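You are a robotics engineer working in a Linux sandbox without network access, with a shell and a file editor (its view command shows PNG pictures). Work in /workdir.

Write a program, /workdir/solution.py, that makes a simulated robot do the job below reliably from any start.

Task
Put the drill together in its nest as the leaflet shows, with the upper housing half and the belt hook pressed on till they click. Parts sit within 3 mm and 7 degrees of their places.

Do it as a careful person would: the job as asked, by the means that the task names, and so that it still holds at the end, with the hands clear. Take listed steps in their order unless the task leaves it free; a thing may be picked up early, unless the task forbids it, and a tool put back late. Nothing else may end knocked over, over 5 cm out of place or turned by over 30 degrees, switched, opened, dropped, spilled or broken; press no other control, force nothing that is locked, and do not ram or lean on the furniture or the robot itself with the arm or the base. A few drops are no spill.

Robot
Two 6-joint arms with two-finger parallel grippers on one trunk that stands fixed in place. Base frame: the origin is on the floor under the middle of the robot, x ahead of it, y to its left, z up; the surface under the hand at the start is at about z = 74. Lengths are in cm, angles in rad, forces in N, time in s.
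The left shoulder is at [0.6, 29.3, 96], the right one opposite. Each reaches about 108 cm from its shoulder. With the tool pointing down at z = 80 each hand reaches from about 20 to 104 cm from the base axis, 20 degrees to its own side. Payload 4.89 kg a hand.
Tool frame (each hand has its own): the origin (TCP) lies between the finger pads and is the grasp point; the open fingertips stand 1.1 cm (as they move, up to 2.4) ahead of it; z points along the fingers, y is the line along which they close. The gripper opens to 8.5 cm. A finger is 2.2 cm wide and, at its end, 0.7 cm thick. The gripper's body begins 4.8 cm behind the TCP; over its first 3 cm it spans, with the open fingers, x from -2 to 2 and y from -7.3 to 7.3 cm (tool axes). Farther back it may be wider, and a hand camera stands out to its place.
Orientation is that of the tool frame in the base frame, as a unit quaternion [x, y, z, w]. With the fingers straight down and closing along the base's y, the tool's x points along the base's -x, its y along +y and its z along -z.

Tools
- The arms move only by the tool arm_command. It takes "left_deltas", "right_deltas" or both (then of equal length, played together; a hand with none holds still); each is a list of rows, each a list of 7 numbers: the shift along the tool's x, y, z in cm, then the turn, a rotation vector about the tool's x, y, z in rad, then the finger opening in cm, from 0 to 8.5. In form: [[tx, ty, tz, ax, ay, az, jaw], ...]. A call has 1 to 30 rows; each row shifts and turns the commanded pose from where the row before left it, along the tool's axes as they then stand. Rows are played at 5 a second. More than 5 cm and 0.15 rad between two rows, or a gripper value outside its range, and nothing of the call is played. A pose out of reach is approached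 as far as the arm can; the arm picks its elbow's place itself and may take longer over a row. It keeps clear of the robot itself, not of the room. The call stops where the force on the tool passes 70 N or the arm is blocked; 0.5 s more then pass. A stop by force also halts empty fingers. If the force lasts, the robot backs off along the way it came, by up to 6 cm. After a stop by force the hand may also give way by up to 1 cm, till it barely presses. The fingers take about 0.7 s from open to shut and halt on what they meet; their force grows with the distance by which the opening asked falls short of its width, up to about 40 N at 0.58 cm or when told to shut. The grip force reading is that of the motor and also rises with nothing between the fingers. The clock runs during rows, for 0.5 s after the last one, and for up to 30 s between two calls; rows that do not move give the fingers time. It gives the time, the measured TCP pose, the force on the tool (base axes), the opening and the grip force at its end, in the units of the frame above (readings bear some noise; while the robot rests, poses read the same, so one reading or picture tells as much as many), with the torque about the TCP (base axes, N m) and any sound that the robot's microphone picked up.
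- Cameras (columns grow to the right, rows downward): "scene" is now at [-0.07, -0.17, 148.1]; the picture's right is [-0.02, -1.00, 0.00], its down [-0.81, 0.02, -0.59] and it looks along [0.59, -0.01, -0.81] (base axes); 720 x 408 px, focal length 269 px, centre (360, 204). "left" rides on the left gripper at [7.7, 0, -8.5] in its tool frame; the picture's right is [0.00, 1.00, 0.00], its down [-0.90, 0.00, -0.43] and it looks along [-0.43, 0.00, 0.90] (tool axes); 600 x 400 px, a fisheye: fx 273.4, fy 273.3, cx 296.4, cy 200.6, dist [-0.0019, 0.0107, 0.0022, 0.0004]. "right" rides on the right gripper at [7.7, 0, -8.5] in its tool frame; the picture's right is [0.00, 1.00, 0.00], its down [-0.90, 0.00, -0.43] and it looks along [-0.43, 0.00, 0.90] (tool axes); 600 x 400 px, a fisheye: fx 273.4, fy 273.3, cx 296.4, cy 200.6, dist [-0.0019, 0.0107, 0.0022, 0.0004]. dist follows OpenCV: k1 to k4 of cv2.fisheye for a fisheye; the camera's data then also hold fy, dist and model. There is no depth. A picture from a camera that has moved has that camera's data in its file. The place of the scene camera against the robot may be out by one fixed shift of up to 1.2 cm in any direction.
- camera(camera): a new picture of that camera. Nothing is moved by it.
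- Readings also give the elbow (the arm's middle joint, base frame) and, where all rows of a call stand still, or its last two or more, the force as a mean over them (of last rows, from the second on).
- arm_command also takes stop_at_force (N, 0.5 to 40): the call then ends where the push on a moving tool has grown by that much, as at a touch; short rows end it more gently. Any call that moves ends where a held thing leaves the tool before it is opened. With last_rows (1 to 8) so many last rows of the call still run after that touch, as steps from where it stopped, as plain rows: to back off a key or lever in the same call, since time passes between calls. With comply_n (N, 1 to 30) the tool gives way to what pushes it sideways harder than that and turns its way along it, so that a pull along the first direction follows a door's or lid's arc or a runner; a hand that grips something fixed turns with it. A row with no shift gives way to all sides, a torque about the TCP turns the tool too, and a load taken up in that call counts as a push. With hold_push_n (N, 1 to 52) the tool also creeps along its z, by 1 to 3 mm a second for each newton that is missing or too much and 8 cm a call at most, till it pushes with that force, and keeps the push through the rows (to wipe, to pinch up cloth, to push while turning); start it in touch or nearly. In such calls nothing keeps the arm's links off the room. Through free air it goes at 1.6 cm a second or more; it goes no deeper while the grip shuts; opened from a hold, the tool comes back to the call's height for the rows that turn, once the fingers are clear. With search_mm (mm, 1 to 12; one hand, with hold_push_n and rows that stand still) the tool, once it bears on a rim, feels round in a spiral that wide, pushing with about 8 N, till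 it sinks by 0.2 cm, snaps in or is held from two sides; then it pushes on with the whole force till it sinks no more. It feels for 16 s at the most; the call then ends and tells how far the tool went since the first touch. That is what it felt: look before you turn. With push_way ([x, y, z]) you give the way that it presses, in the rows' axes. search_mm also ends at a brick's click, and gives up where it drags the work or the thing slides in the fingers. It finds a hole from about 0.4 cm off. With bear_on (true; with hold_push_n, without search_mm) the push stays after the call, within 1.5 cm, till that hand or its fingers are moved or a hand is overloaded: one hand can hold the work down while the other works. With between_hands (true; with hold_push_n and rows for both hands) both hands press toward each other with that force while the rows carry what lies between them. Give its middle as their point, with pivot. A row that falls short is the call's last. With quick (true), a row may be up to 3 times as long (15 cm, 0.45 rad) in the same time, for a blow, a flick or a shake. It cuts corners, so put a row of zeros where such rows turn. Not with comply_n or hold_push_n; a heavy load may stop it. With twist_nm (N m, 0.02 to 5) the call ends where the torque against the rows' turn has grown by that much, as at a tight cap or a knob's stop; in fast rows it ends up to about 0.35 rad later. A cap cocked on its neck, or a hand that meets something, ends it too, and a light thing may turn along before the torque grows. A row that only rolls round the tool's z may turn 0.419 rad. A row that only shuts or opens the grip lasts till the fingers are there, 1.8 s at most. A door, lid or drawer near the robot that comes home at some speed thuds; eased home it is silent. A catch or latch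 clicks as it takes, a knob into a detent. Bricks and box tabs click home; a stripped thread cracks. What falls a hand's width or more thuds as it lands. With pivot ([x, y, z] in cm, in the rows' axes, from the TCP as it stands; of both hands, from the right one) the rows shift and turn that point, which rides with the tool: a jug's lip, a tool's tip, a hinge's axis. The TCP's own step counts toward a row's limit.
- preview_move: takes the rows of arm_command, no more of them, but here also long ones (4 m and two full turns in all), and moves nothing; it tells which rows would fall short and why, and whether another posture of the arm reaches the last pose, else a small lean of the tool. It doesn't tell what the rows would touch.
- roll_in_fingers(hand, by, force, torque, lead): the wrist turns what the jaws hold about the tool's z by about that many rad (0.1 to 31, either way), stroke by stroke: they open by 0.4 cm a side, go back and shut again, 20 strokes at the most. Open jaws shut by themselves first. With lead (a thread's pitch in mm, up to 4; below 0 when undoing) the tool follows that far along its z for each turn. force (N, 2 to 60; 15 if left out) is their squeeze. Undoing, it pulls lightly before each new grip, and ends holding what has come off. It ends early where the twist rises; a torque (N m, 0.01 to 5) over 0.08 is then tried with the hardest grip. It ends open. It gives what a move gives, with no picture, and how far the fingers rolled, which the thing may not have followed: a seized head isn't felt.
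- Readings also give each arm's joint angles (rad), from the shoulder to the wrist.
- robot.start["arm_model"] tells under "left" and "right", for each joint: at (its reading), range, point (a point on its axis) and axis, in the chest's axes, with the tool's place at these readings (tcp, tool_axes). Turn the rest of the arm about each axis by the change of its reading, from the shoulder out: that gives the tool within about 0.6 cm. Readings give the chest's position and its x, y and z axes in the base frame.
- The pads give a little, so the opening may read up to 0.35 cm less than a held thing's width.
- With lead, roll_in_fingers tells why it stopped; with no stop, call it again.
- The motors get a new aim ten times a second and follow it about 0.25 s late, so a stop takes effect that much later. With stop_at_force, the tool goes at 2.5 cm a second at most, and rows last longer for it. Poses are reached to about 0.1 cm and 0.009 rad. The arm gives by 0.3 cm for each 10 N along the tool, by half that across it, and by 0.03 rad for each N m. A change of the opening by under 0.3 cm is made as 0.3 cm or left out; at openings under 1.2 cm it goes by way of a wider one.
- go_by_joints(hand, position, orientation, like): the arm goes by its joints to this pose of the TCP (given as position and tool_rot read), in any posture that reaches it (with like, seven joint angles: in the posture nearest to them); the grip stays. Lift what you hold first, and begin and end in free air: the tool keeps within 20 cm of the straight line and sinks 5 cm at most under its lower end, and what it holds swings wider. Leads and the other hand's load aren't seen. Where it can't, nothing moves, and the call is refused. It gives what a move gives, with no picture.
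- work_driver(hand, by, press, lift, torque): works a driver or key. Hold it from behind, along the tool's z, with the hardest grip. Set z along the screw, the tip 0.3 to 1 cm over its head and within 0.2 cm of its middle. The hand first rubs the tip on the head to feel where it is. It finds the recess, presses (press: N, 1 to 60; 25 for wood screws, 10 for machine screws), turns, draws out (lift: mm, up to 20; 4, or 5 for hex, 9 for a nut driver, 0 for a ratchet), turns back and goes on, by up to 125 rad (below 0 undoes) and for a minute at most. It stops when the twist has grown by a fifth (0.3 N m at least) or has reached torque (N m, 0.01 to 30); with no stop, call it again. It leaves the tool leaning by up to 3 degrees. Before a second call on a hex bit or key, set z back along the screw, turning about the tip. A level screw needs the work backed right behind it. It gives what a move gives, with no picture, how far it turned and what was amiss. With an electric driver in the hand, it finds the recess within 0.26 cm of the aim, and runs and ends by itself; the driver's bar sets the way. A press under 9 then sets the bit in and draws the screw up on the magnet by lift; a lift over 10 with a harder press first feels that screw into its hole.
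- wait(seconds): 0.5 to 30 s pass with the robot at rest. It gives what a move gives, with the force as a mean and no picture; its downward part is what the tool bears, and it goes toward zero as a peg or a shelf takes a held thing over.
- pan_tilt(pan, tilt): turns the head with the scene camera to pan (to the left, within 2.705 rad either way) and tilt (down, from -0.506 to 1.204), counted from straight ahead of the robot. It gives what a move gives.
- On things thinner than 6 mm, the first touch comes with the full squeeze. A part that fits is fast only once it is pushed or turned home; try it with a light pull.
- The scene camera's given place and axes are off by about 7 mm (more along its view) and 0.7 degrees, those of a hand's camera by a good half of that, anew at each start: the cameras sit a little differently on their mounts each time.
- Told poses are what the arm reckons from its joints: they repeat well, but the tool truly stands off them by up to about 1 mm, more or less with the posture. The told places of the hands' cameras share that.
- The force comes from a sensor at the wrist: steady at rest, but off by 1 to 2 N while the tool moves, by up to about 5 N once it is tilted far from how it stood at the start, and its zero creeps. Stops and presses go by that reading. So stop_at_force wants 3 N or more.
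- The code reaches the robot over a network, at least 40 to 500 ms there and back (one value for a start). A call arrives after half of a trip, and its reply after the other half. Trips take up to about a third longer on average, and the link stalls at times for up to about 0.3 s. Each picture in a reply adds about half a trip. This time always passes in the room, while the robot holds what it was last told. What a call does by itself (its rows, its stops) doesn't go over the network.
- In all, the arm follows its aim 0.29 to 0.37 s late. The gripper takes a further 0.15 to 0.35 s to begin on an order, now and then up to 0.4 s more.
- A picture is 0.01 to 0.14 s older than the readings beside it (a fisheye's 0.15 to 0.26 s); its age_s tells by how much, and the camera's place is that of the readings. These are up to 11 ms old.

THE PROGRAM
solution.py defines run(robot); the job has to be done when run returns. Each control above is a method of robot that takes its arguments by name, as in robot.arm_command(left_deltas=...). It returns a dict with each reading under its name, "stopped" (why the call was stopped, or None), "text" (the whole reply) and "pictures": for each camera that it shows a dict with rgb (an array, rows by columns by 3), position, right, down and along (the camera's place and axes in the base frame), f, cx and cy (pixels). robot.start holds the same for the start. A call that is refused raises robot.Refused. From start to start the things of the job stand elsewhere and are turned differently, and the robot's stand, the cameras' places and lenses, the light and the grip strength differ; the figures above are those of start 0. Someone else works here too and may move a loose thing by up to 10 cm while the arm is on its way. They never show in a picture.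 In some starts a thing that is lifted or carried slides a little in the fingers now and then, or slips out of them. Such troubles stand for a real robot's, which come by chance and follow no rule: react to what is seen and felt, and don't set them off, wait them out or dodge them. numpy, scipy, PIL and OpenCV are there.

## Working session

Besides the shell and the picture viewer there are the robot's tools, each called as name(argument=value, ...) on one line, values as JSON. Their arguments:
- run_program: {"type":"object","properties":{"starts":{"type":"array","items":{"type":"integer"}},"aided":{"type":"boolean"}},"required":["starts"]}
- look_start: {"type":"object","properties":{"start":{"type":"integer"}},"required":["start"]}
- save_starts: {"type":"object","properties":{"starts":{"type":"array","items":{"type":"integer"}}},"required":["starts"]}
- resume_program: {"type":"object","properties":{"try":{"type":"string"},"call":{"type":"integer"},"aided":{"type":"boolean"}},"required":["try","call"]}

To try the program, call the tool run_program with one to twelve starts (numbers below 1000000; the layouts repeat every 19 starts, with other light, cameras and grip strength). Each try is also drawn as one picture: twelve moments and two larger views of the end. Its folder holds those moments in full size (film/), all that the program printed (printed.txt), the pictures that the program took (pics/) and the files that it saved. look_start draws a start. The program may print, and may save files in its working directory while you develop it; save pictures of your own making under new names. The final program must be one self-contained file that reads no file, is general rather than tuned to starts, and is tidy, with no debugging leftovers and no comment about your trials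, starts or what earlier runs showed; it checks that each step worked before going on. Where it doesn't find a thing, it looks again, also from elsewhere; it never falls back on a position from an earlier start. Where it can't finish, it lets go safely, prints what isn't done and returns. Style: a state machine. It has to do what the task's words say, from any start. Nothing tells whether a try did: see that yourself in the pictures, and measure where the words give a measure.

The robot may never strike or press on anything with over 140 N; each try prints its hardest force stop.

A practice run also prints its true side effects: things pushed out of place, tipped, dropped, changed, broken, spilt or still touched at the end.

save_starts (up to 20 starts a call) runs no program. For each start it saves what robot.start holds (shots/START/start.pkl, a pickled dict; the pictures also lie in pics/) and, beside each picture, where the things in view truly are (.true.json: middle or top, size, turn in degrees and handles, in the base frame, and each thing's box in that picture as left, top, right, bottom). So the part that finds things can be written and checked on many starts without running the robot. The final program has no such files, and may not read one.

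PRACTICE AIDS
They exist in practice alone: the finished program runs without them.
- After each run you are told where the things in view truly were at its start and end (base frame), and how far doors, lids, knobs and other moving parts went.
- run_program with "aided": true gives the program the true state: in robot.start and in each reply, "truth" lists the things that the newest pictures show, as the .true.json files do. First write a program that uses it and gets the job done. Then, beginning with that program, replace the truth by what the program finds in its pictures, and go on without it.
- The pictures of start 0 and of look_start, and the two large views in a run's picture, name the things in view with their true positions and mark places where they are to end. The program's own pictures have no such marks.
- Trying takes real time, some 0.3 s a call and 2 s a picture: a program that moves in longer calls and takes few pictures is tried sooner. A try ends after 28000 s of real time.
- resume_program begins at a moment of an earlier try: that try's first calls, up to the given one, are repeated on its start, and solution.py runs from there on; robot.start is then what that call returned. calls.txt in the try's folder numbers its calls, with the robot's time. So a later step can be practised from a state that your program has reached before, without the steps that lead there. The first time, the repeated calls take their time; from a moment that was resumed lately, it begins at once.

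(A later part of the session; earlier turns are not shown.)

resume_program(try="039_start208", call=81, aided=true)

```text
start 208: the program ran to its end; ended at 243 s after 50 calls; force stops 0; side effects: none; picture: runs/041_start208/film.png
truly, at the start (base frame, cm): lower housing half middle [54.4, 13.2, 76.1], turned -109.0 degrees; drive unit middle [62.3, -51.6, 76.5], turned -168.0 degrees; speed trigger middle [65.9, -24.5, 75.1], turned -176.0 degrees; motor controller middle [79.9, -42.2, 74.9], turned -168.0 degrees; terminal block middle [46.4, -36.4, 75.4], turned -140.0 degrees; lamp module middle [47.0, 0.8, 74.9], turned 51.0 degrees; gear selector middle [57.7, -20.2, 75.5], turned 37.0 degrees; reversing bar middle [56.5, -43.5, 77.4], turned -90.0 degrees; upper housing half middle [63.8, 42.4, 76.3], turned 45.0 degrees; belt hook middle [70.4, 10.2, 74.7], turned -22.0 degrees
truly, at the end (base frame, cm): lower housing half middle [65.0, -1.2, 77.1], turned -90.0 degrees; drive unit middle [71.8, -6.5, 78.8], turned -90.0 degrees; speed trigger middle [65.9, -24.5, 75.1], turned -176.0 degrees; motor controller middle [79.9, -42.2, 74.9], turned -168.0 degrees; terminal block middle [46.4, -36.4, 75.4], turned -140.0 degrees; lamp module middle [47.0, 0.8, 74.9], turned 51.0 degrees; gear selector middle [57.7, -20.2, 75.5], turned 37.0 degrees; reversing bar middle [56.5, -43.5, 77.4], turned -90.0 degrees; upper housing half middle [63.8, 42.4, 76.3], turned 45.0 degrees; belt hook middle [70.4, 10.2, 74.7], turned -22.0 degrees; leaflet middle [93.8, -2.2, 87.3], turned -86.0 degrees
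```

```bash
cd /workdir; cat runs/041_start208/trace.txt; cat src/f_parts.py
```

```text
gripped [-0.04  0.05 -0.04] F [-0.4  0.   0.6] lower [65.0, -1.2, 77.1] -90.0 drive [71.8, -6.5, 78.8] -90.0 diff 5.3
0.15 [ 0.04  0.07 -0.04] F [0.4 2.2 0.1] lower [65.0, -1.2, 77.1] -90.0 drive [71.8, -6.6, 78.8] -90.0 diff 5.4
0.15 [ 0.21  0.05 -0.03] F [0.7 2.5 0.2] lower [65.0, -1.2, 77.1] -90.0 drive [71.8, -6.8, 78.8] -90.0 diff 5.6
0.15 [ 0.41  0.04 -0.07] F [0.4 1.9 0.2] lower [65.0, -1.2, 77.1] -90.0 drive [71.8, -7.0, 78.8] -90.0 diff 5.8
0.15 [ 0.53  0.03 -0.03] F [0.6 2.4 0.4] lower [65.0, -1.2, 77.1] -90.0 drive [71.8, -7.1, 78.8] -90.0 diff 5.9
0.15 [ 0.53  0.04 -0.02] F [1.5 6.1 0.3] lower [65.0, -1.2, 77.1] -90.0 drive [71.8, -7.1, 78.8] -90.0 diff 5.9
-0.15 [ 0.53  0.03 -0.02] F [-0.1  0.4  0.2] lower [65.0, -1.2, 77.1] -90.0 drive [71.8, -7.1, 78.8] -90.0 diff 5.9
-0.15 [ 0.47  0.04 -0.03] F [ 0.2 -2.6  0.6] lower [65.0, -1.2, 77.1] -90.0 drive [71.8, -7.1, 78.8] -90.0 diff 5.9
-0.15 [ 0.31  0.06 -0.05] F [ 0.5 -2.5  0.4] lower [65.0, -1.2, 77.1] -90.0 drive [71.8, -6.9, 78.8] -90.0 diff 5.7
-0.15 [ 0.15  0.05 -0.05] F [ 0.4 -2.8  0. ] lower [65.0, -1.2, 77.1] -90.0 drive [71.8, -6.7, 78.8] -90.0 diff 5.5
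-0.15 [-0.    0.04 -0.04] F [ 0.5 -2.7  0.2] lower [65.0, -1.2, 77.1] -90.0 drive [71.8, -6.6, 78.8] -90.0 diff 5.4
-0.15 [-0.16  0.04 -0.04] F [ 0.6 -3.1  0.1] lower [65.0, -1.2, 77.1] -90.0 drive [71.8, -6.4, 78.8] -90.0 diff 5.2
-0.15 [-0.29  0.04 -0.05] F [ 0.  -3.5  0.2] lower [65.0, -1.2, 77.1] -90.0 drive [71.8, -6.3, 78.8] -90.0 diff 5.1
-0.15 [-0.31  0.04 -0.06] F [-0.1 -6.5  0.2] lower [64.9, -1.1, 77.1] -90.0 drive [71.8, -6.3, 78.8] -90.0 diff 5.2
-0.15 [-0.31  0.03 -0.05] F [-1.  -9.7  0.3] lower [64.9, -1.1, 77.1] -90.0 drive [71.8, -6.3, 78.8] -90.0 diff 5.2
-0.15 [-0.32  0.04 -0.05] F [ -2.2 -14.7   1.1] lower [64.9, -1.1, 77.1] -90.0 drive [71.8, -6.3, 78.8] -90.0 diff 5.2
0.15 [-0.31  0.05 -0.04] F [-1.  -9.4  0.6] lower [64.9, -1.1, 77.1] -90.0 drive [71.8, -6.3, 78.8] -90.0 diff 5.2
0.15 [-0.31  0.05 -0.05] F [-0.7 -6.6  0.5] lower [64.9, -1.1, 77.1] -90.0 drive [71.8, -6.3, 78.8] -90.0 diff 5.2
0.15 [-0.32  0.05 -0.04] F [ 0.8 -0.7  0.3] lower [64.9, -1.1, 77.1] -90.0 drive [71.8, -6.3, 78.8] -90.0 diff 5.2
0.15 [-0.26  0.04 -0.05] F [1.3 2.  0.1] lower [64.9, -1.2, 77.1] -90.0 drive [71.8, -6.3, 78.8] -90.0 diff 5.1
0.15 [-0.06  0.03 -0.04] F [1.3 2.2 0. ] lower [65.0, -1.2, 77.1] -90.0 drive [71.8, -6.5, 78.8] -90.0 diff 5.3
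# ----------------------------------------------------------------------------
# The parts, and what is known of the table.
# ----------------------------------------------------------------------------

SAME = np.eye(4)
HOUSING_IN_NEST = shift(-0.835, 0.465, 4.8)


class Handle:
    """A box within a part, by whose opposite faces it can be taken. axes names the
    directions in which the fingers may close, and final those that do for putting it in;
    cost tells how poor a hold it gives."""

    def __init__(self, xs, ys, zs, axes, final="", yaw=0.0, cost=0.0):
        self.pose = shift(*np.mean([xs, ys, zs], axis=1)) @ turn("z", yaw)
        self.half = np.ptp([xs, ys, zs], axis=1) / 2
        self.axes, self.final, self.cost = axes, final, cost


class Part(Body):
    """A part of the drill. Its axes are those of the housing once it is put in.
    goal: its place in the housing; travel: how far it goes down into that place;
    rests: other ways in which it can lie; twins: half turns that leave it the same;
    proud: how far it stands above its place until it is pressed home, at its press_spot;
    drop: how far above its place it is let go, as the fingers meet the rim;
    stance: how it is best stood upright on the table."""

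    def __init__(self, name, shape, goal=(0, 0, 0), travel=0.0, handles=(), rests=(), twins="",
                 proud=0.0, press_spot=None, drop=0.0, stance=SAME):
        super().__init__(shape, SAME, name=name)
        self.goal, self.travel, self.handles = shift(*goal), travel, handles
        self.proud, self.press_spot, self.drop, self.stance = proud, press_spot, drop, stance
        self.rests = [SAME, *rests]
        self.twins = [SAME, *(turn(axis, 180) for axis in twins)]
        self.found = self.seated = self.clicked = False
        self.last_seen = None
        self.tries = self.searches = 0

    def lost(self, place):
        self.found, self.seated, self.last_seen = False, False, place

    @property
    def small(self):
        return self.shape.radius < 5

    def off_from(self, pose, other):
        """The distance and the angle between two poses of this part."""
        return min((apart(pose @ twin, other) for twin in self.twins), key=lambda off: off[1])

    def lies_at(self, pose):
        """Take a measured pose. The drive unit is round, so its roll is left out."""
        if self.name == "drive unit":
            across = unit(np.cross(UP, pose[:3, 0]))
            pose = pose_of(pose[:3, 3], np.c_[pose[:3, 0], across, np.cross(pose[:3, 0], across)])
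        self.pose, self.found = pose, True
        self.pose = shift(z=max(0.0, TABLE - self.lowest())) @ pose


def drill_parts():
    """The parts in the order of the leaflet."""
    sides = [turn("x", 90), turn("y", 90)]
    grip = about(2.13, -1.31), about(0.9, -1.63)
    return [
        Part("lower housing half", lower_half_shape(), (0, 0, 0), 4.0,
             [Handle(*grip, (-0.9, 0), "x", "x", yaw=-13)]),
        Part("drive unit", drive_shape(), (5.45, 6.86, -0.05), 2.6,
             [Handle(about(1.1, x), about(radius), (-0.6, 0.0), "y", final, cost=0.9 * (abs(x) - 2))
              for x, radius, final in ((-2, 2.25, "y"), (-3, 2.25, "y"), (-4.2, 2.25, ""), (4.6, 2.1, ""))],
             drop=1.0, stance=turn("y", -2.8)),
        Part("speed trigger", trigger_shape(), (0.445, 1.64, 0), 1.0,
             [Handle((-2.25, -0.22), about(1.32), about(0.93), "yz", "y"),
              Handle((-2.25, 2.2), (-0.66, 1.05), about(0.45), "x")],
             [turn("x", 90), turn("x", -90), turn("x", 180), turn("y", -90)]),
        Part("motor controller", controller_shape(), (-1.635, -2.76, 0.07), 1.0,
             [Handle(about(1.0), about(1.7), about(0.88), "xyz", "x")], sides + [turn("x", 180)], "z"),
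        Part("terminal block", terminal_shape(), (-0.575, -8.755, 0), 1.4,
             [Handle(about(1.76), about(0.63), about(1.37), "xyz", "y")], sides, "xyz"),
        Part("lamp module", lamp_shape(), (2.915, -8.45, 0), 1.0,
             [Handle(about(0.53), about(0.675), about(0.92), "xyz", "y")], sides, "xyz"),
        Part("gear selector", selector_shape(), (1.845, 9.86, 0), 0.9,
             [Handle(about(1.175), (-0.45, 0), about(0.85), "xz", "x"),
              Handle(about(0.56), about(0.45), about(0.28), "y")],
             sides + [turn("x", -90), turn("x", -130)], "y", stance=turn("x", -3)),
        Part("reversing bar", bar_shape(), (-0.385, 3.93, 0), 2.8,
             [Handle(about(0.49), about(0.29), (1.0, 2.74), "xy", "x"),
              Handle(about(0.49), about(0.29), (-2.74, -1.0), "xy", "x")], sides, "xyz"),
        Part("upper housing half", upper_half_shape(), (0, 0, 0), 2.9,
             [Handle(*grip, (0, 1.1), "x", "x", yaw=-13)], proud=0.3, press_spot=(-1.1, -0.4, 2.3)),
        Part("belt hook", hook_shape(), (0.04, -6.79, 4.7), 0.6,
             [Handle(about(0.84), (-2.86, -1.38), (-0.7, 0.6), "xz", "x"),
              Handle(about(0.7), about(2.86), about(0.3), "y")],
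             [turn("y", 90), turn("y", -90), turn("x", 180)], proud=0.18, press_spot=(0, -2.12, 0.6))]


def lying(shape, rest, floor):
    """The pose of a shape that lies on a floor with its middle over the origin."""
    pose = rest @ shift(*-shape.middle)
    return shift(z=floor - carry(pose, shape.corners)[:, 2].min()) @ pose


def guesses_near(shape, rests, place, floor, spread, yaws=(-180, 180)):
    """Poses on a grid around a place, in each rest and turned every way."""
    step = 1.5 * coarseness(shape)
    offsets = step * np.arange(-np.ceil(spread / step), np.ceil(spread / step) + 1)
    turns = np.arange(*yaws, np.degrees(2 * step / np.linalg.norm(shape.high - shape.low)))
    poses = np.array([turn("z", a) @ lying(shape, rest, floor) for rest in rests for a in turns])
    places = np.array([shift(place[0] + x, place[1] + y) for x in offsets for y in offsets
                       if np.hypot(x, y) < spread + step / 2])
    return (places[:, None] @ poses).reshape(-1, 4, 4)


class Scene:
    """The fixtures, the leaflet and the parts, as far as they have been seen."""

    def __init__(self):
        self.fixture = Part("nest", fixture_shape())
        self.leaflet = Part("leaflet", leaflet_shape())
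        self.parts = drill_parts()
        self.lower, *self.inner, self.upper, self.hook = self.parts
        self.selector = next(part for part in self.inner if part.name == "gear selector")

    def goal_of(self, part):
        housing = self.fixture.pose @ HOUSING_IN_NEST if part is self.lower else self.lower.pose
        return housing @ part.goal

    def at_goal(self, part):
        distance, angle = part.off_from(part.pose, self.goal_of(part))
        return distance < 0.29 + part.proud and angle < 6

    def bodies(self, *but):
        return [b for b in (self.fixture, self.leaflet, *self.parts) if b.found and b not in but]

    def loose(self, *but):
        return [p for p in self.parts if p.found and not p.seated and p not in but]

    def floor_at(self, part, place):
        """The height of the table, the plate or the housing under a place."""
        if self.lower.found and part is not self.lower and part.small:
            x, y, z = carry(inverse(self.lower.pose), place)
            if self.lower.shape.gap_to(np.array([(x, y, -0.5)]), 2) < (1 if z > -2 else 0):
                return self.lower.position[2] - 0.6
        local = carry(inverse(self.fixture.pose), place)
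        for xs, ys, top, _ in PLATES:
            if xs[0] < local[0] < xs[1] and ys[0] < local[1] < ys[1]:
                return TABLE + top + CHAMFER
        return TABLE

    def least_quality(self, part, place):
        """How well close views have to agree with a part at a place. It shows
        poorly on the housing, and a white one on the trays."""
        height = self.floor_at(part, place) - TABLE
        if place[2] > TABLE + 4 or ("white" in part.shape.colours and 0 < height < NEST_PLATE):
            return 0.33
        return 0.5 if part.small else 0.42

    @staticmethod
    def showing(backdrops, place, count):
        """The backdrops of the views that show a place best."""
        points = place + np.vstack([np.eye(3), -np.eye(3)[:2]])

        def worth(backdrop):
            view = backdrop.view
            distances = np.linalg.norm(points - view.eye, axis=1)
            ranges = view.sample(backdrop.ranges * backdrop.plain, view.pixels(points), cv2.INTER_NEAREST)
            return ((ranges > distances - 0.5) / distances).mean()
        return [b for b in sorted(backdrops, key=worth, reverse=True)[:count] if worth(b) > 0]

    def match_at(self, part, place, spread, backdrops):
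        """The best match of a part that lies about a place. Lying flat counts as
        likelier than leaning on something."""
        shape, others = part.shape, self.bodies(part)
        guesses = guesses_near(shape, part.rests, place, self.floor_at(part, place), spread)
        if part.found:
            guesses = np.concatenate([guesses, [part.pose]])
        leaning = locate(shape, guesses, backdrops, others, leeway(9, 0.5, 10, 90))
        place = carry(leaning.pose, shape.middle)
        floor = self.floor_at(part, place)
        if not part.small or floor > TABLE + 1:
            return leaning
        flat = locate(shape, guesses_near(shape, part.rests, place, floor, 0.5), backdrops, others,
                      leeway(9, 0.12, 0.3, 90))
        alike = part.off_from(flat.pose, leaning.pose)[1] < 25
        if flat.merit < leaning.merit - 0.1 * abs(leaning.merit) * alike:
            return leaning
        flat.pose = shift(z=floor - Body(shape, flat.pose).lowest()) @ flat.pose
        return flat

    def backdrops(self, part, views, wary=False):
        return [Backdrop(view, self.bodies(part) + view.loads, wary) for view in views]

    def search(self, part, views):
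        """Matches of a part anywhere in the views, the best first."""
        backdrops = self.backdrops(part, views, wary=True)
        size = part.shape.high - part.shape.low
        plane = shift(z=min(size.min() / 2, 2) + 0.6) @ self.fixture.pose
        places = likely_places(part.shape, backdrops, plane, 10 if part.small else 3)
        if part.last_seen is not None:
            floor = self.floor_at(part, part.last_seen)
            if floor > TABLE + 1:
                places += likely_places(part.shape, backdrops, shift(z=floor - TABLE - 0.6) @ plane, 4)
        matches = [self.match_at(part, place, 0.4 + 0.17 * size.max(), best)
                   for place in places if (best := self.showing(backdrops, place, 3))]
        return sorted((m for m in matches if min(m.quality, m.edges, m.share) > 0.15),
                      key=lambda match: -match.merit * match.edges)

    def review(self, views, *but):
        """Give up for lost the loose parts that the views do not show where they were."""
        for part in self.loose(*but):
            near = [view for view in views if np.linalg.norm(view.eye - part.middle) < 32]
            if near:
                match = self.match_of(part, part.pose, near)
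                if match.share > 0.5 and match.quality < 0:
                    part.lost(part.middle)

    def find_fixture(self, views):
        guesses = guesses_near(self.fixture.shape, [SAME], (68, -10), TABLE, 42)
        return locate(self.fixture.shape, guesses, [Backdrop(view, []) for view in views], [],
                      leeway(9, 0.3, 0.3, 90))

    def find_leaflet(self, views):
        """The leaflet stands behind the nest and faces it."""
        guesses = guesses_near(self.leaflet.shape, [SAME], (0, 29), 0, 24, (-40, 40))
        backdrops = [Backdrop(view, [self.fixture]) for view in views]
        return locate(self.leaflet.shape, self.fixture.pose @ guesses, backdrops, [self.fixture],
                      leeway(9, 0.1, 0.1, 90))

    def refit(self, part, views):
        """The pose in which the views show a part that can hardly have moved."""
        evidence = [Evidence(backdrop, part.shape, part.middle, part.shape.radius + 1)
                    for backdrop in self.backdrops(part, views)]
        poses = []
        for x, y in itertools.product((0, 0.22, -0.22), repeat=2):
            seen = Body(part.shape, shift(x, y) @ part.pose)
            fit(views, [seen], [leeway(0.2, 0.001, 0.01, 0.5)], (5, 4, 3, 2, 1.5),
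                self.bodies(part) + views[-1].loads, priors=[part.pose])
            poses.append(seen.pose)
        return max(poses, key=lambda pose: Match(pose, evidence).merit)

    def match_of(self, part, pose, views):
        """How well the views agree with a part at a pose."""
        middle = carry(pose, part.shape.middle)
        return Match(pose, [Evidence(backdrop, part.shape, middle, part.shape.radius + 1)
                            for backdrop in self.backdrops(part, views)])
```

```bash
cd /workdir; cat src/h_work.py
```

```text
# ----------------------------------------------------------------------------
# What the robot can do: look, take, put down and press.
# ----------------------------------------------------------------------------

# Where the hands look from, in the frame of the nest: x, y and the turn of the tool.
SURVEY = {"right": [(14, 7, 60), (38, 7, 10), (36, -15, -20), (10, -15, 0)],
          "left": [(-10, -15, 0), (-34, -15, 20), (-36, 7, -10), (-10, 5, -60)]}


def pointing_down(place, height, yaw):
    return shift(place[0], place[1], height) @ turn("z", yaw) @ DOWN


class Slip:
    """What a view tells of how a load has slid down or swung between the fingers. Where
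    the camera looks along the way down, only a shift across its sight shows."""

    def __init__(self, load, grip, view):
        self.view, self.shape = view, load.shape
        self.evidence = Evidence(Backdrop(view, []), load.shape, carry(view.tool, load.middle), load.shape.radius + 2)
        self.pinch = shift(*carry(inverse(grip.pose), grip.pinch))
        down = -view.tool[2, :3] * (1, 0, 1)
        across = np.cross((0, 1, 0), unit((self.pinch - inverse(TOOL_IN_CAMERA))[:3, 3]))
        self.way = down if abs(down @ across) > 0.35 else across
        depth = 2 * (finger_reach(grip.width) - self.pinch[2, 3])
        self.slides, self.swings = np.array(list(itertools.product(
            np.arange(-0.4, depth + 0.2, 0.05), range(-60, 61, 2)))).T
        self.guesses = np.array([shift(*slide * self.way) @ self.about_pinch("y", swing)
                                 for slide, swing in zip(self.slides, self.swings)]) @ load.pose

    def about_pinch(self, axis, degrees):
        return self.pinch @ turn(axis, degrees) @ inverse(self.pinch)

    def agreement(self, pose):
        _, _, edges, length, _ = self.evidence.exactly(self.view.tool @ pose)
        return edges / (length + 1)

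    def rough_agreement(self, poses):
        _, _, edges, length, _ = self.evidence.roughly(self.view.tool @ poses, 0.05)
        return edges / (length + 1)

    def fitted(self, pose, freedom, reaches):
        body = Body(self.shape, pose, held=True)
        fit([self.view], [body], [freedom], reaches)
        return body.pose

    def plain(self):
        """The likeliest pose that is still square to the pads."""
        small, way = self.shape.radius < 5, abs(self.way)
        best = np.argmax(self.rough_agreement(self.guesses) - 0.2 * small * (self.swings != 0)
                         - 0.03 * np.hypot(self.slides / 0.3, self.swings / 5) ** 0.7)
        freedom = np.r_[0.03 + 0.1 * way, np.radians([0.5, 1.5, 0.5])]
        if small:
            freedom = np.r_[0.005 + 0.1 * way, np.radians([0.2, 1.5 if self.swings[best] else 0.1, 0.2])]
        return self.fitted(self.guesses[best], freedom, (3, 2, 1.5))

    def twisted(self):
        """Likely poses of a rounded load, which can twist as it slides."""
        stacks = [self.about_pinch("z", twist) @ self.guesses[::2] for twist in range(-6, 7)]
        merits = np.concatenate([self.rough_agreement(stack) for stack in stacks])
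        poses = best_distinct(self.shape, np.concatenate(stacks), merits, 6, 0.5)
        for reaches in ((6, 5, 4, 3, 2), (4, 3, 2, 1.5)):
            poses = [self.fitted(pose, leeway(0.1, 0.1, 1.5, 1.5), reaches) for pose in poses]
        return poses


class Worker:
    """The two arms, and the scene that they see and change."""

    def __init__(self, robot):
        readings = dict(robot.start)
        self.robot, self.scene = robot, Scene()
        self.arms = [Arm(robot, name, readings) for name in ("left", "right")]
        self.planner = Planner(self.scene, self.arms)
        self.first_views = [arm.view_of(robot.start["pictures"][arm.name]) for arm in self.arms]

    # Moving about

    def park(self, arm):
        place = pointing_down((35, 58 * arm.side), 103, 0)
        if apart(arm.pose, place)[0] > 2:
            arm.travel(place, self.scene.bodies())

    def use(self, arm):
        """Make room for one arm."""
        for other in self.arms:
            if other is not arm:
                self.park(other)

    def within_reach(self, arm, pose, obstacles):
        """The pose, drawn back towards the arm as far as it has to be."""
        back = -turn("z", arm.posture(pose).pan)[:3, 0]
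        for distance in (0, 3, 6, 9, 13, 18):
            nearer = shift(*back * distance) @ pose
            if arm.can_be_at(nearer, obstacles, 1.2):
                return nearer
        return None

    def look_from(self, arm, pose):
        self.use(arm)
        arm.travel(pose, self.scene.bodies())
        return arm.look()

    # Looking

    def look_about(self, arm, poses):
        """Pictures from those of the poses that the arm can get to, or near to."""
        self.use(arm)
        if arm.jaw < OPEN:
            arm.set_jaw(OPEN)
        views = []
        for pose in poses:
            pose = self.within_reach(arm, pose, self.scene.bodies())
            if pose is not None and arm.route_to(pose, self.scene.bodies()):
                views.append(self.look_from(arm, pose))
        return views

    def look_over_bench(self, arm, height=20.0, yaw=0.0):
        """Pictures of this arm's side of the bench."""
        return self.look_about(arm, [
            pointing_down(carry(self.scene.fixture.pose, (x, y, 0)), TABLE + height, angle + yaw)
            for x, y, angle in SURVEY[arm.name]])

    def calibrate(self, arm, views):
        """Find how a camera sits from the fixtures and the fingers; gives the fixtures' pose."""
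        fixture = Body(self.scene.fixture.shape, self.scene.fixture.pose)
        fixture.pose[2, 3] = TABLE
        fit(views, [fixture], [leeway(1.5, 0.02, 0.05, 1.5)], (12, 12, 10, 8, 6, 4, 3, 2, 2), mounts=[arm.mount])
        fingers = Body(pads_shape(views[-1].opening), SAME, held=True, name="fingers")
        fit(views, [fixture, fingers], [leeway(0.5, 0.15, 0.1, 0.5), leeway(0.03, 0.02, 0.02, 0.02)],
            (5, 4, 3, 2, 2, 1.5, 1.5), mounts=[arm.mount])
        return fixture.pose

    def viewpoints(self, arm, part):
        """Two poses of the tool from which a part shows well, and from different sides."""
        pose, obstacles = part.pose, self.scene.bodies(part)
        top = carry(pose, part.shape.corners)[:, 2].max()
        height = max(CRUISE + 1.3, top + (5 if part.small else 9))
        upturned, _ = part.shape.skin_seen(carry(inverse(pose), part.middle + 30 * UP))
        points = carry(pose, part.shape.skin[upturned[::3]])
        options = []
        for yaw in range(10 * (part.tries % 3) - 190, 170, 30):
            tool = self.within_reach(arm, pointing_down(part.middle, height, yaw), obstacles + [part])
            if tool is not None:
                eye = (tool @ inverse(TOOL_IN_CAMERA))[:3, 3]
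                shown = np.ones(len(points), bool)
                for other in obstacles:
                    back = inverse(other.pose)
                    shown &= ~other.shape.hides(carry(back, points), carry(back, eye))
                options.append((shown.mean() + 2 * arm.ease(tool) - 0.03 * np.linalg.norm(eye - part.middle),
                                unit(eye - part.middle), tool))
        if len(options) < 2:
            return []
        pair = max(itertools.combinations(options, 2),
                   key=lambda p: p[0][0] + p[1][0] + 1.5 * min(np.linalg.norm(p[0][1] - p[1][1]), 0.75))
        return sorted((option[2] for option in pair), key=lambda tool: apart(tool, arm.pose)[1])

    def look_round(self, place):
        """Two pictures of the surroundings of a place."""
        arm = self.nearest_arm(place)
        pan = arm.posture(pointing_down(place, TABLE + 16, 0)).pan
        return self.look_about(arm, [pointing_down(place, TABLE + 16, pan + yaw) for yaw in (-60, 60)])

    def look_closely(self, first, part):
        """Close pictures of a part, by the other hand if the first cannot get there."""
        for arm in sorted(self.arms, key=lambda arm: arm is not first):
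            if views := self.look_about(arm, self.viewpoints(arm, part)):
                return views
        return []

    def measure(self, part, views):
        """Take a part's pose from close views of it; tells whether they show it."""
        if not views:
            return False
        scene = self.scene
        match = scene.match_at(part, part.middle, 0.8, scene.backdrops(part, views))
        note("measure", part, match.pose, quality=match.quality, edges=match.edges, share=match.share, views=views)
        least = scene.least_quality(part, carry(match.pose, part.shape.middle))
        if match.quality < (least if match.edges > 0.22 else 0.6) or match.share < 0.35:
            return False
        part.lies_at(match.pose)
        return True

    def nearest_arm(self, place):
        return max(self.arms, key=lambda arm: arm.side * place[1])

    # Taking

    def still_there(self, plan):
        """Go above a part and look at it once more."""
        arm, part = plan.arm, plan.part
        before = part.pose @ plan.grip.pose @ shift(z=-APPROACH)
        view = self.look_from(arm, shift(z=arm.lift_needed(before, CRUISE)) @ before)
        self.scene.review([view], part)
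        seen = Body(part.shape, part.pose)
        fit([view], [seen], [leeway(0.3, 0.01, 0.1, 4)], (6, 4, 3, 2, 1.5), self.scene.bodies(part))
        distance, angle = apart(seen.pose, part.pose)
        match = self.scene.match_of(part, seen.pose, [view])
        note("relook", part, seen.pose, distance=distance, angle=angle, quality=match.quality, share=match.share)
        if match.share < 0.25:
            return True
        if match.quality < 0.6 * self.scene.least_quality(part, part.middle) or distance > 0.35 or angle > 6:
            return False
        part.lies_at(seen.pose)
        return True

    def grasp(self, plan):
        """Go down to a part, close the fingers on it and lift it. A low part that is
        only to be set aside is taken right down at the table."""
        arm, part, grip = plan.arm, plan.part, plan.grip
        room = carry(part.pose, grip.tips)[:, 2].min() - part.lowest()
        tool = shift(z=0.03 - room if 0 < room < 0.3 and part.small and not plan.final else 0) @ part.pose @ grip.pose
        before = tool @ shift(z=-APPROACH)
        arm.set_jaw(plan.opening)
        if arm.move(before, stride=1.0, stop_at_force=10):
            raise Setback(f"the hand met something above the {part.name}")
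        arm.settle(before)
        arm.move(tool @ inverse(before) @ arm.pose, stride=0.45, stop_at_force=6)
        if apart(arm.pose, tool)[0] > 0.3:
            raise Setback(f"the fingers did not get down to the {part.name}")
        held = inverse(arm.pose) @ part.pose
        arm.set_jaw(grip.width - 0.9)
        note("grasp", part, part.pose, miss=(inverse(tool) @ arm.pose)[:3, 3], width=arm.width, want=grip.width, force=arm.reading("grasp_force"))
        if not self.holds(plan):
            raise Setback(f"the fingers did not close on the {part.name}")
        arm.load = Body(part.shape, between_pads(held, grip), held=True)
        part.lost(part.middle)
        if (arm.move(shift(z=3) @ arm.pose, stride=0.8, rest=0)
                or arm.move(shift(z=arm.lift_needed(arm.pose, CRUISE)) @ arm.pose, stride=2.0)):
            raise Setback(f"the {part.name} did not come up")

    @staticmethod
    def holds(plan):
        return -0.5 < plan.arm.width - plan.grip.width < 0.25 and plan.arm.reading("grasp_force") > 8

    def measure_load(self, plan, view):
        """See how the part sits in the fingers."""
        load, part = plan.arm.load, plan.part
        if not self.holds(plan):
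            raise Setback(f"the {part.name} has slipped out")
        slip = Slip(load, plan.grip, view)
        pose, twists = slip.plain(), part in (self.scene.lower, self.scene.upper)
        if twists:
            pose = max([pose, *slip.twisted()], key=lambda p: slip.agreement(p) + 0.06 * (p is pose))
        note("in hand", part, view.tool @ pose, moved=(pose - load.pose)[:3, 3], turned=np.degrees(step_between(load.pose, pose)[3:]).round(1), quality=slip.agreement(pose), views=[view])
        if slip.agreement(pose) < (0.4 if twists else 0.15):
            raise Setback(f"the {part.name} sits in the fingers in a way that cannot be made out")
        load.pose = pose

    # Putting

    def lower_onto(self, plan, height):
        """Bring the load to a height over its target, then down till it touches.
        Gives how far short of the target it stays."""
        arm = plan.arm
        entry = shift(z=height) @ plan.tool_at_target()
        if arm.move(entry, stride=0.6, stop_at_force=8):
            return plan.height_left()
        arm.settle(entry)
        note("entry", plan.part, arm.pose @ arm.load.pose, miss=step_between(entry, arm.pose)[:3], save=True)
        beyond = 0.35 if plan.final and plan.part.drop else 0.6
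        arm.move(shift(z=-height - beyond) @ arm.pose, stride=0.2, stop_at_force=6)
        note("touch", plan.part, arm.pose @ arm.load.pose, left=plan.height_left(), stopped=bool(arm.readings["stopped"]), force=arm.force)
        return plan.height_left()

    def let_go(self, plan):
        arm = plan.arm
        plan.part.lies_at(arm.pose @ arm.load.pose)
        arm.load = None
        arm.set_jaw(plan.grip.width + LET_GO)
        self.withdraw(arm)
        arm.set_jaw(OPEN)

    @staticmethod
    def withdraw(arm):
        """Back out along the fingers, then rise."""
        back = arm.pose @ shift(z=-APPROACH)
        arm.move(back, stride=0.7, rest=0)
        arm.move(shift(z=max(3.0, arm.lift_needed(back, CRUISE))) @ back, stride=2.0)

    def aim(self, plan):
        """Carry the load over its place, and measure both from there. Where the load hides
        its place, or has missed it, that is first seen with the hand turned aside."""
        arm, part, scene = plan.arm, plan.part, self.scene
        base = scene.fixture if part is scene.lower else scene.upper if part is scene.hook else scene.lower
        hover = shift(z=part.travel + 2) @ plan.tool_at_target()
        asides = [shift(*hover[:3, 3] + 3 * UP) @ turn("z", yaw) @ pose_of(rotation=hover[:3, :3])
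                  for yaw in (55, -55) if part is scene.upper or plan.misses]
        asides = [pose for pose in asides if arm.can_be_at(pose, scene.bodies(), 1.2)
                  and abs(arm.posture(pose).roll - arm.posture(hover).roll) < 90]
        asides.sort(key=lambda pose: apart(pose, arm.pose)[1])
        views = [self.look_from(arm, pose) for pose in asides[:1] + [hover]]
        self.measure_load(plan, views[-1])
        seen = scene.refit(base, views)
        if len(views) == 1:
            seen = between(base.pose, seen, 2)[0]
        note("base", base, seen, moved=step_between(base.pose, seen)[:3], views=views)
        plan.target = seen @ inverse(base.pose) @ plan.aim
        return views

    def make_sure_of_room(self, plan, views):
        """Check that nothing has come to lie where the load and the hand have to go."""
        scene, arm = self.scene, plan.arm
        scene.review(views)
        for part in scene.parts:
            if not part.found and part is not plan.part:
                for match in scene.search(part, views)[:1]:
                    if match.quality > 0.55 and match.share > 0.5:
                        part.lies_at(match.pose)
        if (any(gap(Body(plan.part.shape, plan.target), other, 0.3) < 0.3 for other in scene.loose())
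                or not self.planner.can_put(arm, plan.tool_at_target(), plan.grip, scene.bodies(), -0.15)):
            raise Setback(f"there is no room to put the {plan.part.name} down")

    def feel_in(self, plan):
        """Feel round for the pocket with the load."""
        plan.arm.push(8, rows=2, search_mm=4)
        note("search", plan.part, plan.arm.pose @ plan.arm.load.pose, off=step_between(plan.target, plan.arm.pose @ plan.arm.load.pose)[:3], text=True)

    # Pressing

    @staticmethod
    def push_home(arm):
        """Push harder and harder till there is a click."""
        for force in (14, 25, 35):
            if not arm.clicked:
                arm.push(force, rows=10)
        return arm.clicked

    def bring_fingertips(self, arm, place, spot):
        """Shut the fingers and bring their tips down to a spot given in the frame of a
        place, with their narrow sides facing along its y."""
        spot = carry(place, spot)
        tool = max((pointing_down(spot, spot[2] + finger_reach(0), heading(place[:3, 0]) + yaw)
                    for yaw in (90, -90)), key=arm.ease)
        self.use(arm)
        arm.set_jaw(0)
        arm.travel(shift(z=2.5) @ tool, self.scene.bodies())
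        if arm.move(tool, stride=0.6, stop_at_force=6):
            raise Setback("the fingertips met something on their way down")
        arm.settle(tool)

    def push_with_fingertips(self, arm, part):
        """Press on a part from above with the fingers shut; tells whether it clicked."""
        self.bring_fingertips(arm, part.pose, np.add(part.press_spot, UP))
        arm.clicked = False
        touched = arm.move(shift(z=-2) @ arm.pose, stride=0.2, stop_at_force=6)
        clicked = bool(touched) and self.push_home(arm)
        self.withdraw(arm)
        return clicked

    def stand_up(self, arm, position):
        """Push the top of the selector a little past upright with the side of the fingers,
        and ease off, so that it comes to rest on its foot."""
        place = pose_of(position, self.scene.lower.pose[:3, :3])
        self.bring_fingertips(arm, place, (0, 2.1, 0.55))
        outside = arm.pose
        arm.move(shift(*-1.02 * place[:3, 1]) @ outside, stride=0.1, stop_at_force=4)
        note("pushed", self.scene.selector, self.scene.selector.pose, at=carry(inverse(place), arm.pose[:3, 3]), force=arm.force, views=[arm.look()])  # dev
        arm.move(outside, stride=0.07)
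        self.withdraw(arm)

    # Checking

    def sits_right(self, part, views):
        """Measure a part at its place; tells whether it sits as it should."""
        if not views:
            raise Setback(f"neither hand can get a look at the {part.name}")
        scene = self.scene
        if part is not scene.lower and gap(scene.upper, scene.lower, 1) >= 1:
            scene.lower.pose = scene.refit(scene.lower, views)
        goal = min((scene.goal_of(part) @ twin for twin in part.twins), key=lambda pose: apart(pose, part.pose)[1])
        near = Body(part.shape, goal)
        fit(views, [near], [leeway(0.15, 0.1, 2, 2)], (4, 3, 2, 2, 1.5), scene.bodies(part))
        match = scene.match_of(part, near.pose, views)
        first = match.quality  # dev
        if match.quality < 0.6:
            guesses = np.array([shift(x, y, z) @ goal for x in (-0.3, 0, 0.3) for y in (-0.3, 0, 0.3)
                                for z in (0, 0.4, 0.8)])
            backdrops = scene.backdrops(part, views)
            others = [locate(part.shape, guesses, backdrops, scene.bodies(part), leeway(0.5, 0.5, 8, 8))]
            others += [scene.match_at(part, near.middle, 0.5, backdrops)] if part.small else []
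            other = max(others, key=lambda other: other.quality)
            if other.quality > match.quality + 0.18 and other.edges > match.edges + 0.13:
                match = other
        part.lies_at(match.pose)
        distance, angle = part.off_from(part.pose, goal)  # dev
        note("seat", part, part.pose, off=(inverse(scene.goal_of(part)) @ part.pose)[:3, 3], angle=angle, q=first, q2=match.quality, views=views)
        if match.quality < 0.2:
            part.lost(part.middle)
        return part.found and scene.at_goal(part)


def between_pads(held, grip):
    """A part's pose in the tool once the pads have centred it and turned it square."""
    pinched = pose_of(grip.pinch, grip.pose[:3, :3])
    miss = held @ pinched
    square = spin(np.cross(miss[:3, 1], (0, 1, 0))) @ miss[:3, :3]
    return pose_of(miss[:3, 3] * (1, 0, 1), square) @ inverse(pinched)
```

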